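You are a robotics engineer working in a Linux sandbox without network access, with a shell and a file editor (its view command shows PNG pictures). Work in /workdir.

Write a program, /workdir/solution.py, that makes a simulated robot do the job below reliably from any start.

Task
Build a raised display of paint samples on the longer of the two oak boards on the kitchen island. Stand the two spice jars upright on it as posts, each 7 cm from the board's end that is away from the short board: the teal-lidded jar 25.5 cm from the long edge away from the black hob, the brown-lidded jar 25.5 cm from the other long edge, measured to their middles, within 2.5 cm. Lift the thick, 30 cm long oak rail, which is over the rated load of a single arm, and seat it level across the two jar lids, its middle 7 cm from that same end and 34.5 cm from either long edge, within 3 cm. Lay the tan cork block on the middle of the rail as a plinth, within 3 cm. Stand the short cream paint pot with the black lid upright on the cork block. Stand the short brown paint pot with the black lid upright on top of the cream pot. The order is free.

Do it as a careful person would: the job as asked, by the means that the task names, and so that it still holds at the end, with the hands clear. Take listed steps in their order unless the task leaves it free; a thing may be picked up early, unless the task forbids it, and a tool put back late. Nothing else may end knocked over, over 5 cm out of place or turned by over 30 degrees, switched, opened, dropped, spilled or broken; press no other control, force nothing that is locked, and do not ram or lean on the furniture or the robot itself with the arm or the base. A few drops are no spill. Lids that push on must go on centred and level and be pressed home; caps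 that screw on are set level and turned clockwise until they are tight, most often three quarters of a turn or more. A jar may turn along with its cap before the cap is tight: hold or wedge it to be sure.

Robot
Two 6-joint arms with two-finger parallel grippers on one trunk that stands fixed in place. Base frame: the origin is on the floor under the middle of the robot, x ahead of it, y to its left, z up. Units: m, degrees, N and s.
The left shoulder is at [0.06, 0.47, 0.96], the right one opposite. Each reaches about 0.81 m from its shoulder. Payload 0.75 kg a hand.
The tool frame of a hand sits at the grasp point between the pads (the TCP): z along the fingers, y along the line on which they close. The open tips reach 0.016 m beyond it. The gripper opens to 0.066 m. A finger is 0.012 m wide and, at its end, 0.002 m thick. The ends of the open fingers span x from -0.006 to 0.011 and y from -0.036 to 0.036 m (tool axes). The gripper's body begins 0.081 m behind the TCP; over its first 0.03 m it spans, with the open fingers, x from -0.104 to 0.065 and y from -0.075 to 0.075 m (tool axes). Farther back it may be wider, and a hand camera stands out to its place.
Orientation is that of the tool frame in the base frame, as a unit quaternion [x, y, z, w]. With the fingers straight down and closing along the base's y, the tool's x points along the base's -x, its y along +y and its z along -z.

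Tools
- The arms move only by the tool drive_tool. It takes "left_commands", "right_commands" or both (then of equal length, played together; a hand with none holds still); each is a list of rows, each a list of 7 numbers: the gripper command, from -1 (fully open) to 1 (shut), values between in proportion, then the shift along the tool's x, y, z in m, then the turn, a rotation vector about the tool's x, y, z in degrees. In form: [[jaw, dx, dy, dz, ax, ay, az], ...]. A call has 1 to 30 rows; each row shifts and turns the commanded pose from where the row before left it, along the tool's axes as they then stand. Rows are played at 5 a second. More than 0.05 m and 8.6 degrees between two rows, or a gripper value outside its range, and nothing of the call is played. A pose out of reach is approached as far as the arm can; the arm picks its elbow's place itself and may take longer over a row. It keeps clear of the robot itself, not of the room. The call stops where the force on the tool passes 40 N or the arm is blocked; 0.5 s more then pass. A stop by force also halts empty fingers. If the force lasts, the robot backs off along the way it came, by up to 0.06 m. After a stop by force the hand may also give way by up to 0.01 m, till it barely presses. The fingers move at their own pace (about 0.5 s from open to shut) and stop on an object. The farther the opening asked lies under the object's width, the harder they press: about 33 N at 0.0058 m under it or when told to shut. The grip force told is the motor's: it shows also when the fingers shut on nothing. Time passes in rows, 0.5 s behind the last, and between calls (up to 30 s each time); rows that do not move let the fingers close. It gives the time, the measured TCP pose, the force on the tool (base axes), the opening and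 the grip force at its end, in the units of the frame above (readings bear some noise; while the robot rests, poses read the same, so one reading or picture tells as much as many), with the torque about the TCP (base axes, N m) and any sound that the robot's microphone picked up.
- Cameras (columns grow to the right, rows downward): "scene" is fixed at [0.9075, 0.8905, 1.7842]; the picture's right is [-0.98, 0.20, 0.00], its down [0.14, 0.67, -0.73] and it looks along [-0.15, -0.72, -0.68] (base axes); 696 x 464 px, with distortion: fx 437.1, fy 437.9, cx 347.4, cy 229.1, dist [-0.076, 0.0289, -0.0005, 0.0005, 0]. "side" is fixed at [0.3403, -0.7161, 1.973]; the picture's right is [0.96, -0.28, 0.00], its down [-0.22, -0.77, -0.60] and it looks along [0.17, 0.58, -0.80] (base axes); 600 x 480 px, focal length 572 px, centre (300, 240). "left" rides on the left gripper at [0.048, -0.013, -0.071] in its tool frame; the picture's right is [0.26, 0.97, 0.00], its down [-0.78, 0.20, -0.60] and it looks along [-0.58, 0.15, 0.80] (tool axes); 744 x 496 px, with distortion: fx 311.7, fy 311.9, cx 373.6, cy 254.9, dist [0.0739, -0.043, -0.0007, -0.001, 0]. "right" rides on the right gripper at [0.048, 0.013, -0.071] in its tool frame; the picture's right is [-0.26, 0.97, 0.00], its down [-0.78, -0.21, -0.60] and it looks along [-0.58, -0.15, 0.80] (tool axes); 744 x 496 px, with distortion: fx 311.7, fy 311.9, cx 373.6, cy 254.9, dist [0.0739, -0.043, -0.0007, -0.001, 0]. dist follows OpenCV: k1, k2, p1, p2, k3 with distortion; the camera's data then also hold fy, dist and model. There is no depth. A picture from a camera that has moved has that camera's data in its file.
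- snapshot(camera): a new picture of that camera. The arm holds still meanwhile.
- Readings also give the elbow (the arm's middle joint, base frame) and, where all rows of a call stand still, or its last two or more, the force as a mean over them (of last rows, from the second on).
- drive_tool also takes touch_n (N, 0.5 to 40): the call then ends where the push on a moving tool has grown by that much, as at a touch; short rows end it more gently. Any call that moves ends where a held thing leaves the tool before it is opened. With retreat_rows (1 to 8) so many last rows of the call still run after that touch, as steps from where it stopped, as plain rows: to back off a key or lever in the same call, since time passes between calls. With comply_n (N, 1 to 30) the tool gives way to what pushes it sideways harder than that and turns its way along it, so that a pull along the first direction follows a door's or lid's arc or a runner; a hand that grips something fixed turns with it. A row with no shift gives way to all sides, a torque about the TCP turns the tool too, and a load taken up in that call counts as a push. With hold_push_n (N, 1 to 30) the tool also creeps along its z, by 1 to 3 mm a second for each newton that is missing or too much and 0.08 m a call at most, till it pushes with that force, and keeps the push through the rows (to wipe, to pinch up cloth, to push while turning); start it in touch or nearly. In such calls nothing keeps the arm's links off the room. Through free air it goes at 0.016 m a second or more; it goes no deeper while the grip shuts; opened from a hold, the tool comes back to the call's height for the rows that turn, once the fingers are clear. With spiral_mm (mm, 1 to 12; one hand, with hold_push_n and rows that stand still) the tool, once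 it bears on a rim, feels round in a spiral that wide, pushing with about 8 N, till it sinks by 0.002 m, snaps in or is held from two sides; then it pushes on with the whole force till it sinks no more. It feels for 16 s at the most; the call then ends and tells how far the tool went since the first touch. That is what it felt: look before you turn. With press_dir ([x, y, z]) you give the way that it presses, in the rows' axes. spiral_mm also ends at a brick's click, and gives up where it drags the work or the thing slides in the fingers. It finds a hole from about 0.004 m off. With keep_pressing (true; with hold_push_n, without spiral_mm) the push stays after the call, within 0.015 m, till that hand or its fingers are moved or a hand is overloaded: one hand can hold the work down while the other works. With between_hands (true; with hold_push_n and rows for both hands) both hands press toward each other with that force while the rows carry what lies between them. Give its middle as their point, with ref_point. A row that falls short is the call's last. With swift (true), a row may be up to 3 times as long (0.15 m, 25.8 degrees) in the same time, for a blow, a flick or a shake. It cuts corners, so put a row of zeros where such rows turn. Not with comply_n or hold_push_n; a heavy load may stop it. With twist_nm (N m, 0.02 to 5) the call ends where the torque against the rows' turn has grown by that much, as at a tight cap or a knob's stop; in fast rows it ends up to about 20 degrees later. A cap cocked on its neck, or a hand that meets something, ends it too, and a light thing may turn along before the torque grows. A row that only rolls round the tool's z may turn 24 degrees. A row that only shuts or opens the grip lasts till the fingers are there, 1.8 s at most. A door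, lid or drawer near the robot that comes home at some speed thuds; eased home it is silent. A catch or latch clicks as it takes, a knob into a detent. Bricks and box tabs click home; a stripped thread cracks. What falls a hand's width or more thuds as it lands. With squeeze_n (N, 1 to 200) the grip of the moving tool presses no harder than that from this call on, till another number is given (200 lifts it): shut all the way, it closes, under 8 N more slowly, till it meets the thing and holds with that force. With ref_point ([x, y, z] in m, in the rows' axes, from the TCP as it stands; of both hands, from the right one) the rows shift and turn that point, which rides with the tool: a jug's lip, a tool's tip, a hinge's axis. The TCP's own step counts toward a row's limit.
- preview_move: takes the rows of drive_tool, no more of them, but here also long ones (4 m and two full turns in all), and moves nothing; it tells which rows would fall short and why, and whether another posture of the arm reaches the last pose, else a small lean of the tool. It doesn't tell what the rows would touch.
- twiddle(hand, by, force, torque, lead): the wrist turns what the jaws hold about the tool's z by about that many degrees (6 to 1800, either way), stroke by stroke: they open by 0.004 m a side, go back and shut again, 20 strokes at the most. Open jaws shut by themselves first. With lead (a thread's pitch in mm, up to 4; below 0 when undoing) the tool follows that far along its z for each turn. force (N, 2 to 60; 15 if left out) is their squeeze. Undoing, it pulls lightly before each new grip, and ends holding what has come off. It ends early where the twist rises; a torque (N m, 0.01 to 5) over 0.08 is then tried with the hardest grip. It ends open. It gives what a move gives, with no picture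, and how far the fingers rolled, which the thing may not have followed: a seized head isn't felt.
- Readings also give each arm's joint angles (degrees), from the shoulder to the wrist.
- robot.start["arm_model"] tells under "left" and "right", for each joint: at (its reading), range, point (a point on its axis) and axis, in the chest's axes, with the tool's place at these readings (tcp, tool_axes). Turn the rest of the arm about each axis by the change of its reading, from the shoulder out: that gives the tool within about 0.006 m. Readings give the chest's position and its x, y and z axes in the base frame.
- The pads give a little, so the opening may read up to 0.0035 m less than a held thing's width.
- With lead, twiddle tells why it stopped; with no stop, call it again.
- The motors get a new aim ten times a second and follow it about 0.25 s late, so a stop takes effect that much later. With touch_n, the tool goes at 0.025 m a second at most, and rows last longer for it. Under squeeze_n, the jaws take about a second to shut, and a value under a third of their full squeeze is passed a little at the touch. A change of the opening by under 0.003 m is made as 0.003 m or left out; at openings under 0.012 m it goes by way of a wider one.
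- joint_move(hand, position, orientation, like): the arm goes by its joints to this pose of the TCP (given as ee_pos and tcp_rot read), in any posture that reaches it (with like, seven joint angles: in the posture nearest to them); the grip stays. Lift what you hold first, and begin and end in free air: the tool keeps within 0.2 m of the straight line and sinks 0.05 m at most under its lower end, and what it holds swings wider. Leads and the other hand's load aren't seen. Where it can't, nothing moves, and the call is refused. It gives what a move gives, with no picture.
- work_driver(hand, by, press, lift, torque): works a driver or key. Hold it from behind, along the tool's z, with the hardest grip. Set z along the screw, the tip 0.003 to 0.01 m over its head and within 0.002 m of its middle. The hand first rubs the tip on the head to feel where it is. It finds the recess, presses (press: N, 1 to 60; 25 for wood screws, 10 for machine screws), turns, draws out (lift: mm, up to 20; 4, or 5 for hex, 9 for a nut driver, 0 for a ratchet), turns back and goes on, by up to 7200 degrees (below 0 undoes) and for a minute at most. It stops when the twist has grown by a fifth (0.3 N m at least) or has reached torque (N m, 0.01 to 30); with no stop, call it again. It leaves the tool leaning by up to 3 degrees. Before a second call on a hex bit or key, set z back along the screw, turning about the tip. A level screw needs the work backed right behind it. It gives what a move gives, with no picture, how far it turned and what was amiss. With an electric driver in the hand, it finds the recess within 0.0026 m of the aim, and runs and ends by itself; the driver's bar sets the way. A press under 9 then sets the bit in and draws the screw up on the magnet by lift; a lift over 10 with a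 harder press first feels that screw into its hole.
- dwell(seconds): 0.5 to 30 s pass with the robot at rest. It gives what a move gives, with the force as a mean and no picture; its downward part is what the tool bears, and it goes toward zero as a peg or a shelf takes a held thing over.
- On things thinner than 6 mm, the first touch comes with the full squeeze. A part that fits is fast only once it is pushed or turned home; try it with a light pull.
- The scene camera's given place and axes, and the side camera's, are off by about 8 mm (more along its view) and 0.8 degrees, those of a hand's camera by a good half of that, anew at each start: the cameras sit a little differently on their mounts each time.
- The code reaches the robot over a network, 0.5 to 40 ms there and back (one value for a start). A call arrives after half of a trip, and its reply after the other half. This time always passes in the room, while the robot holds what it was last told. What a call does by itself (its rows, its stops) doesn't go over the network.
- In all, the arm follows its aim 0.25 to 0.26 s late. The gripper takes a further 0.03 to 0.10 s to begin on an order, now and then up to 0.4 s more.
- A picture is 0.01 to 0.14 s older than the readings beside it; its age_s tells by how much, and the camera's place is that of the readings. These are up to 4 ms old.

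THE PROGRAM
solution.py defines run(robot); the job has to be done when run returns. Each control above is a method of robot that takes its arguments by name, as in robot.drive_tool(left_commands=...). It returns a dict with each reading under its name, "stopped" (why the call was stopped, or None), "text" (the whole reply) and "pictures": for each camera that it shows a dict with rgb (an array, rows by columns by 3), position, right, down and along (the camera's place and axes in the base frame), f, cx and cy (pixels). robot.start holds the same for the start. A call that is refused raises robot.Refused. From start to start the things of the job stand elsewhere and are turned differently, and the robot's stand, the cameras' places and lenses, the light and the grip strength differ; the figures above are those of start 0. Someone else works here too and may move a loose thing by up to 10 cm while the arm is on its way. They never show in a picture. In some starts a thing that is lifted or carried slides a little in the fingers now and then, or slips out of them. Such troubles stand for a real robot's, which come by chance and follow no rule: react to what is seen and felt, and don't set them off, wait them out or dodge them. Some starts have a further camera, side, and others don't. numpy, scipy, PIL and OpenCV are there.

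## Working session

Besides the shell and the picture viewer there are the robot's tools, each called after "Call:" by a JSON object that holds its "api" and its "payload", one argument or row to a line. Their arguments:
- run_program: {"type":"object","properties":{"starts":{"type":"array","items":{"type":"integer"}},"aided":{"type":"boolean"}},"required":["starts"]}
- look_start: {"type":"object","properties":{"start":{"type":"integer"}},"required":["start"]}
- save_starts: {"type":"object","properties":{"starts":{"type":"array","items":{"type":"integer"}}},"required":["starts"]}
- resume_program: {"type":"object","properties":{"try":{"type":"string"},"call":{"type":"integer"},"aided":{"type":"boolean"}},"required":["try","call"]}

Start 0 reads:
t: 0.0
left_ee_pos: [0.2742, 0.2249, 1.2075]
left_tcp_rot: [0.0, 1.0, 0.004, -0.003]
left_wrist_force: [-0.2, 0.3, -1.4]
left_wrist_torque: [0.04, 0.05, -0.02]
left_finger_gap: 0.0661
left_grip_force: 0.0
left_joint angles: [48.9, 1.4, 0.0, 58.9, 0.0, 120.3, 48.8]
left_elbow: [0.104, 0.4199, 1.2581]
right_ee_pos: [0.3007, -0.4696, 1.1585]
right_tcp_rot: [0.002, 1.0, 0.001, -0.003]
right_wrist_force: [0.8, -0.4, 0.0]
right_wrist_torque: [0.0, 0.0, 0.06]
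right_finger_gap: 0.0661
right_grip_force: 0.1
right_joint angles: [0.0, -19.2, 0.0, 90.7, 0.1, 108.9, 0.1]
right_elbow: [0.0172, -0.4701, 1.2629]
chest position: [-0.0001, -0.0, 0.96]
chest axes: [[1.0, 0.0, 0.0], [0.0, 1.0, 0.0], [0.0, 0.0, 1.0]]
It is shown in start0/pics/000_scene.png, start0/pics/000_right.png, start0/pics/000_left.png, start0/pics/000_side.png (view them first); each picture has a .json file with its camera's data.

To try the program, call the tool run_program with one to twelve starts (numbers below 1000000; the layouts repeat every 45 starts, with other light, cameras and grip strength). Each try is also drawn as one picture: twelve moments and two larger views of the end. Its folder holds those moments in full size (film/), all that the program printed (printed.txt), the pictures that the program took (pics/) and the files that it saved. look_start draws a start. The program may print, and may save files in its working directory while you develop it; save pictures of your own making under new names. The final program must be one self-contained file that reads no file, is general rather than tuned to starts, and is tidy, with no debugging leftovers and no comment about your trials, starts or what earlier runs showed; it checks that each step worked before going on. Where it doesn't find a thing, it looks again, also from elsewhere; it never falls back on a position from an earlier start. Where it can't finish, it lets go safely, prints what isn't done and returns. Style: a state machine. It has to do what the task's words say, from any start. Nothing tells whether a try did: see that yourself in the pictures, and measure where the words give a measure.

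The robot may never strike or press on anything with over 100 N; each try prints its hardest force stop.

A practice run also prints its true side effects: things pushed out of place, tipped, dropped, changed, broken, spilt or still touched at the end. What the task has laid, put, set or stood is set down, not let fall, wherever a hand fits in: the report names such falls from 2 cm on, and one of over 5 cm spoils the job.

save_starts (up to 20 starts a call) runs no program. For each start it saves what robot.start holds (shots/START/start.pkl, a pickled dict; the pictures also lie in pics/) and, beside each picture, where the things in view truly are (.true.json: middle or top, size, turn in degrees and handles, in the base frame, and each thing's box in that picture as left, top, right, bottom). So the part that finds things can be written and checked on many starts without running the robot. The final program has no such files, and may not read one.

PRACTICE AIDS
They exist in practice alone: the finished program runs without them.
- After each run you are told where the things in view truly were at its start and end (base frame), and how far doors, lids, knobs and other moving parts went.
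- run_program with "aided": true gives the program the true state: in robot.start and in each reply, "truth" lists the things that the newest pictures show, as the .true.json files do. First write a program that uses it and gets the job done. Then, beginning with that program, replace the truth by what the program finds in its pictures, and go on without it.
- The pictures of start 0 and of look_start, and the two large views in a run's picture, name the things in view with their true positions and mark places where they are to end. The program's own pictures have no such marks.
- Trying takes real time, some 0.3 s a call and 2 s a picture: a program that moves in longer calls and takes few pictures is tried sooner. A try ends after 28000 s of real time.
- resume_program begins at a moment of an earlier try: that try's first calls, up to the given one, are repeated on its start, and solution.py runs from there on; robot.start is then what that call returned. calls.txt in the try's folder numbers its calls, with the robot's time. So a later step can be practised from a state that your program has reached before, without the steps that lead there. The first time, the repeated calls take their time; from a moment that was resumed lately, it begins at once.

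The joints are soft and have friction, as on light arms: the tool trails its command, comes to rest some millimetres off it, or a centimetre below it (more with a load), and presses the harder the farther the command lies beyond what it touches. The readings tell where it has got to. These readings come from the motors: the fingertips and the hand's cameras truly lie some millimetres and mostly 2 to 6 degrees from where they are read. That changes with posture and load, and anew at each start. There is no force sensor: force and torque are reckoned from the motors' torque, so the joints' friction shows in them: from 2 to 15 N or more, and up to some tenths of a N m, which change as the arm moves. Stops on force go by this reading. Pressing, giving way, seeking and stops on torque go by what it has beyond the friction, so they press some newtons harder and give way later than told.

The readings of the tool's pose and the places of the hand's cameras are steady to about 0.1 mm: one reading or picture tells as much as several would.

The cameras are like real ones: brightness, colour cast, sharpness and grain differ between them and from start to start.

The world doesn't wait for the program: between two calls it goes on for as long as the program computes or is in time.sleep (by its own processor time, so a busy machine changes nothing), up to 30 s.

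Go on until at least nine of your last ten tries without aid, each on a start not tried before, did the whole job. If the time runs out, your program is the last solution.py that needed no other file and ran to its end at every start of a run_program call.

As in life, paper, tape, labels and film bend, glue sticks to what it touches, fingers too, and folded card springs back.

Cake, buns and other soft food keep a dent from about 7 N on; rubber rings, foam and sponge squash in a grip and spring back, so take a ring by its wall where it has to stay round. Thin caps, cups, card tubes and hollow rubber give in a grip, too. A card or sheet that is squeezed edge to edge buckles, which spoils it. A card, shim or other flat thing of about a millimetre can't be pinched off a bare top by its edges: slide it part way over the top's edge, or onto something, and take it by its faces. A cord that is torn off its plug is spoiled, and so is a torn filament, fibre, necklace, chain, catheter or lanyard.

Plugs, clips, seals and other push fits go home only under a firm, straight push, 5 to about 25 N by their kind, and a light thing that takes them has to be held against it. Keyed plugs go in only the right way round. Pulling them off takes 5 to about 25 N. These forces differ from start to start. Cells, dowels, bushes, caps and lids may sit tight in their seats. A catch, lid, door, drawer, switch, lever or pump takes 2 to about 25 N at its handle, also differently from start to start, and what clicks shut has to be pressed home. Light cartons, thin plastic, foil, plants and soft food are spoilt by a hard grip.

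```bash
cd /workdir; ls -laR . | head -50; for f in start0/pics/*.json; do echo $f; cat $f; echo; done; python3 -c "import sys, numpy, scipy, cv2; print(sys.version, numpy.__version__, scipy.__version__, cv2.__version__)"; nproc; free -g
```

```text
.:
total 16
drwxr-xr-x  4 agent agent 4096 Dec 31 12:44 .
drwxr-xr-x 22 root  root  4096 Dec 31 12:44 ..
drwxr-xr-x  2 agent agent 4096 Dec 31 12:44 pics
drwxr-xr-x  3 agent agent 4096 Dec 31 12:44 start0

./pics:
total 8
drwxr-xr-x 2 agent agent 4096 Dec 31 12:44 .
drwxr-xr-x 4 agent agent 4096 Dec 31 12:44 ..

./start0:
total 12
drwxr-xr-x 3 agent agent 4096 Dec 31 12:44 .
drwxr-xr-x 4 agent agent 4096 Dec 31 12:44 ..
drwxr-xr-x 2 agent agent 4096 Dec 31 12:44 pics

./start0/pics:
total 1976
drwxr-xr-x 2 agent agent   4096 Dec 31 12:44 .
drwxr-xr-x 3 agent agent   4096 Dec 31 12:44 ..
-rw-r--r-- 1 agent agent    274 Jan  1  1970 000_left.json
-rw-r--r-- 1 agent agent 485220 Jan  1  1970 000_left.png
-rw-r--r-- 1 agent agent    277 Jan  1  1970 000_right.json
-rw-r--r-- 1 agent agent 523348 Jan  1  1970 000_right.png
-rw-r--r-- 1 agent agent    274 Jan  1  1970 000_scene.json
-rw-r--r-- 1 agent agent 499577 Jan  1  1970 000_scene.png
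-rw-r--r-- 1 agent agent    198 Jan  1  1970 000_side.json
-rw-r--r-- 1 agent agent 484603 Jan  1  1970 000_side.png
start0/pics/000_left.json
{"position": [0.227, 0.2116, 1.2777], "right": [-0.257, 0.9664, 0.0084], "down": [0.7779, 0.2017, 0.5952], "along": [0.5734, 0.1595, -0.8036], "f": 311.7, "cx": 373.6, "cy": 254.9, "fy": 311.9, "dist": [0.0739, -0.043, -0.0007, -0.001, 0], "model": "radial", "age_s": 0.045}
start0/pics/000_right.json
{"position": [0.2528, -0.4563, 1.2296], "right": [0.2571, 0.9664, 0.0006], "down": [0.7778, -0.2073, 0.5933], "along": [0.5735, -0.1521, -0.805], "f": 311.7, "cx": 373.6, "cy": 254.9, "fy": 311.9, "dist": [0.0739, -0.043, -0.0007, -0.001, 0], "model": "radial", "age_s": 0.029}
start0/pics/000_scene.json
{"position": [0.9075, 0.8905, 1.7842], "right": [-0.9795, 0.2012, 0.0], "down": [0.137, 0.6671, -0.7323], "along": [-0.1473, -0.7173, -0.681], "f": 437.1, "cx": 347.4, "cy": 229.1, "fy": 437.9, "dist": [-0.076, 0.0289, -0.0005, 0.0005, 0], "model": "radial", "age_s": 0.047}
start0/pics/000_side.json
{"position": [0.3403, -0.7161, 1.973], "right": [0.9599, -0.2805, 0.0], "down": [-0.2241, -0.7668, -0.6016], "along": [0.1687, 0.5774, -0.7988], "f": 571.6, "cx": 300.0, "cy": 240.0, "age_s": 0.027}
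3.13.15 (main, Aug  5 2026, 12:25:43) [GCC 15.3.0] 2.3.5 1.16.1 4.12.0
2
               total        used        free      shared  buff/cache   available
Mem:               3           0           3           0           0           3
Swap:              0           0           0
```

View /workdir/start0/pics/000_scene.png

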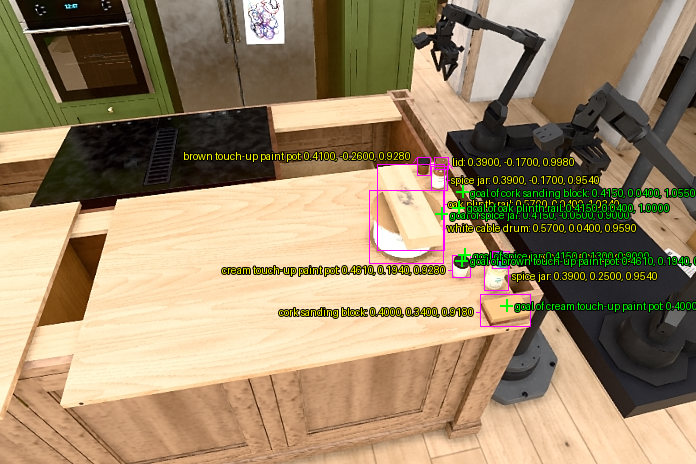

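View /workdir/start0/pics/000_side.png

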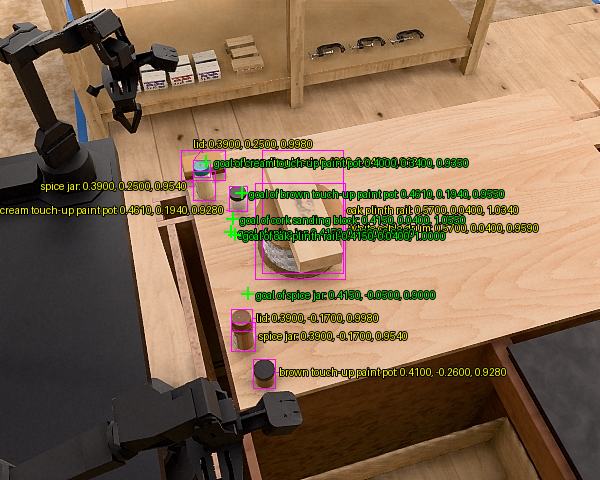

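View /workdir/start0/pics/000_left.png

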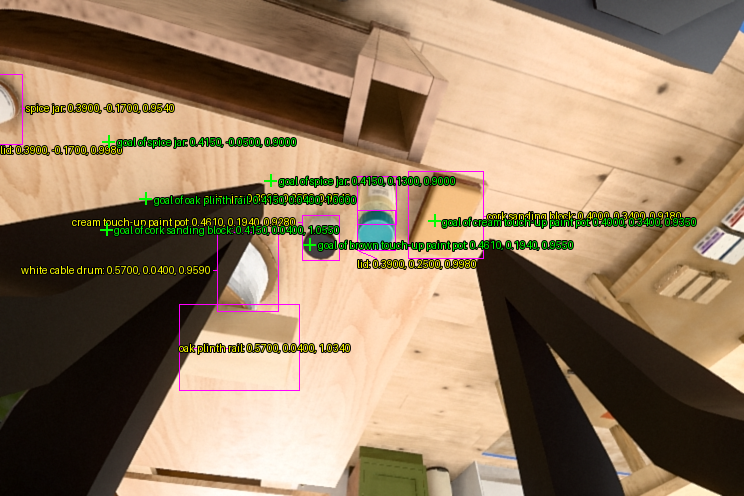

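View /workdir/start0/pics/000_right.png

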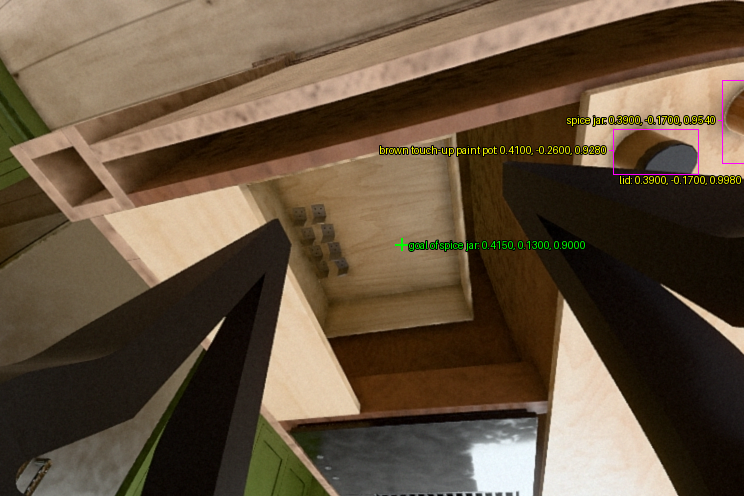

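Call:
{"api": "save_starts", "payload": {
  "starts": [0,1,2,3,4,5,6,7,8,9,10,11,12,13,14,15,16,17,18,19]
}}

```text
shots/0: start.pkl, pics/000_scene.true.json, pics/000_right.true.json, pics/000_left.true.json, pics/000_side.true.json
shots/1: start.pkl, pics/000_scene.true.json, pics/000_right.true.json, pics/000_left.true.json, pics/000_side.true.json
shots/2: start.pkl, pics/000_scene.true.json, pics/000_right.true.json, pics/000_left.true.json, pics/000_side.true.json
shots/3: start.pkl, pics/000_scene.true.json, pics/000_right.true.json, pics/000_left.true.json, pics/000_side.true.json
shots/4: start.pkl, pics/000_scene.true.json, pics/000_right.true.json, pics/000_left.true.json, pics/000_side.true.json
shots/5: start.pkl, pics/000_scene.true.json, pics/000_right.true.json, pics/000_left.true.json, pics/000_side.true.json
shots/6: start.pkl, pics/000_scene.true.json, pics/000_right.true.json, pics/000_left.true.json, pics/000_side.true.json
shots/7: start.pkl, pics/000_scene.true.json, pics/000_right.true.json, pics/000_left.true.json, pics/000_side.true.json
shots/8: start.pkl, pics/000_scene.true.json, pics/000_right.true.json, pics/000_left.true.json, pics/000_side.true.json
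shots/9: start.pkl, pics/000_scene.true.json, pics/000_right.true.json, pics/000_left.true.json, pics/000_side.true.json
shots/10: start.pkl, pics/000_scene.true.json, pics/000_right.true.json, pics/000_left.true.json, pics/000_side.true.json
shots/11: start.pkl, pics/000_scene.true.json, pics/000_right.true.json, pics/000_left.true.json, pics/000_side.true.json
shots/12: start.pkl, pics/000_scene.true.json, pics/000_right.true.json, pics/000_left.true.json, pics/000_side.true.json
shots/13: start.pkl, pics/000_scene.true.json, pics/000_right.true.json, pics/000_left.true.json, pics/000_side.true.json
shots/14: start.pkl, pics/000_scene.true.json, pics/000_right.true.json, pics/000_left.true.json, pics/000_side.true.json
shots/15: start.pkl, pics/000_scene.true.json, pics/000_right.true.json, pics/000_left.true.json, pics/000_side.true.json
shots/16: start.pkl, pics/000_scene.true.json, pics/000_right.true.json, pics/000_left.true.json, pics/000_side.true.json
shots/17: start.pkl, pics/000_scene.true.json, pics/000_right.true.json, pics/000_left.true.json, pics/000_side.true.json
shots/18: start.pkl, pics/000_scene.true.json, pics/000_right.true.json, pics/000_left.true.json, pics/000_side.true.json
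shots/19: start.pkl, pics/000_scene.true.json, pics/000_right.true.json, pics/000_left.true.json, pics/000_side.true.json
```

```bash
cd /workdir; ls -la . shots shots/0 shots/0/pics; cat shots/0/pics/*scene.true.json
```

```text
.:
total 20
drwxr-xr-x  5 agent agent 4096 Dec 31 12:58 .
drwxr-xr-x 22 root  root  4096 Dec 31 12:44 ..
drwxr-xr-x  2 agent agent 4096 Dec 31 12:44 pics
drwxr-xr-x 22 agent agent 4096 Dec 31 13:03 shots
drwxr-xr-x  3 agent agent 4096 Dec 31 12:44 start0

shots:
total 88
drwxr-xr-x 22 agent agent 4096 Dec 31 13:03 .
drwxr-xr-x  5 agent agent 4096 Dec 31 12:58 ..
drwxr-xr-x  3 agent agent 4096 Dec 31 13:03 0
drwxr-xr-x  3 agent agent 4096 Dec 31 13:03 1
drwxr-xr-x  3 agent agent 4096 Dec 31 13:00 10
drwxr-xr-x  3 agent agent 4096 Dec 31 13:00 11
drwxr-xr-x  3 agent agent 4096 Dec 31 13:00 12
drwxr-xr-x  3 agent agent 4096 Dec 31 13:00 13
drwxr-xr-x  3 agent agent 4096 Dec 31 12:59 14
drwxr-xr-x  3 agent agent 4096 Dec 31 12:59 15
drwxr-xr-x  3 agent agent 4096 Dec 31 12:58 16
drwxr-xr-x  3 agent agent 4096 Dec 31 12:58 17
drwxr-xr-x  3 agent agent 4096 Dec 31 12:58 18
drwxr-xr-x  3 agent agent 4096 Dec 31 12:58 19
drwxr-xr-x  3 agent agent 4096 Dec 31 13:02 2
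drwxr-xr-x  3 agent agent 4096 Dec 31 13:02 3
drwxr-xr-x  3 agent agent 4096 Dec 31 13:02 4
drwxr-xr-x  3 agent agent 4096 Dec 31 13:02 5
drwxr-xr-x  3 agent agent 4096 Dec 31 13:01 6
drwxr-xr-x  3 agent agent 4096 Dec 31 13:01 7
drwxr-xr-x  3 agent agent 4096 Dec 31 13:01 8
drwxr-xr-x  3 agent agent 4096 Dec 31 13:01 9

shots/0:
total 3972
drwxr-xr-x  3 agent agent    4096 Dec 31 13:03 .
drwxr-xr-x 22 agent agent    4096 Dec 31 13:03 ..
drwxr-xr-x  2 agent agent    4096 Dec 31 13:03 pics
-rw-r--r--  1 agent agent 4052353 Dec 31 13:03 start.pkl

shots/0/pics:
total 1992
drwxr-xr-x 2 agent agent   4096 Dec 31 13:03 .
drwxr-xr-x 3 agent agent   4096 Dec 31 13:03 ..
-rw-r--r-- 1 agent agent    274 Jan  1  1970 000_left.json
-rw-r--r-- 1 agent agent 476647 Jan  1  1970 000_left.png
-rw-r--r-- 1 agent agent   1648 Jan  1  1970 000_left.true.json
-rw-r--r-- 1 agent agent    277 Jan  1  1970 000_right.json
-rw-r--r-- 1 agent agent 547104 Jan  1  1970 000_right.png
-rw-r--r-- 1 agent agent   1504 Jan  1  1970 000_right.true.json
-rw-r--r-- 1 agent agent    274 Jan  1  1970 000_scene.json
-rw-r--r-- 1 agent agent 492748 Jan  1  1970 000_scene.png
-rw-r--r-- 1 agent agent   1679 Jan  1  1970 000_scene.true.json
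-rw-r--r-- 1 agent agent    198 Jan  1  1970 000_side.json
-rw-r--r-- 1 agent agent 473360 Jan  1  1970 000_side.png
-rw-r--r-- 1 agent agent   1679 Jan  1  1970 000_side.true.json
{"time_s": 0.0, "things": [{"name": "spice jar", "centre": [0.39, 0.25, 0.954], "size": [0.043, 0.043, 0.1], "yaw": -180.0, "tilt": 0, "foot_top_z": [0.904, 1.004], "box": [484, 261, 508, 290]}, {"name": "long oak board", "top": [0.884, 0.05, 0.904], "size": [0.96, 0.56], "yaw": -180.0}, {"name": "spice jar", "centre": [0.39, -0.17, 0.954], "size": [0.043, 0.043, 0.1], "yaw": -180.0, "tilt": 0, "foot_top_z": [0.904, 1.004], "box": [431, 166, 447, 190]}, {"name": "oak plinth rail", "centre": [0.57, 0.04, 1.034], "size": [0.3, 0.09, 0.04], "yaw": -90.0, "tilt": 0, "foot_top_z": [1.014, 1.054], "box": [377, 164, 444, 250]}, {"name": "cork sanding block", "centre": [0.4, 0.34, 0.918], "size": [0.1, 0.058, 0.028], "yaw": -180.0, "tilt": 0, "foot_top_z": [0.904, 0.932], "box": [480, 294, 530, 326]}, {"name": "cream touch-up paint pot", "centre": [0.461, 0.194, 0.928], "size": [0.042, 0.042, 0.048], "yaw": -26.0, "tilt": 0, "foot_top_z": [0.904, 0.952], "box": [452, 255, 470, 277]}, {"name": "brown touch-up paint pot", "centre": [0.41, -0.26, 0.928], "size": [0.042, 0.042, 0.048], "yaw": -180.0, "tilt": 0, "foot_top_z": [0.904, 0.952], "box": [417, 157, 430, 175]}, {"name": "lid", "centre": [0.39, 0.25, 0.998], "size": [0.039, 0.039, 0.018], "yaw": 180.0, "tilt": 0, "foot_top_z": [0.989, 1.007], "box": [492, 251, 509, 268]}, {"name": "lid", "centre": [0.39, -0.17, 0.998], "size": [0.039, 0.039, 0.018], "yaw": 180.0, "tilt": 0, "foot_top_z": [0.989, 1.007], "box": [434, 157, 448, 169]}, {"name": "white cable drum", "centre": [0.57, 0.04, 0.959], "size": [0.196, 0.196, 0.11], "yaw": 180.0, "tilt": 0, "foot_top_z":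 [0.904, 1.014], "box": [369, 190, 443, 263]}]}
```

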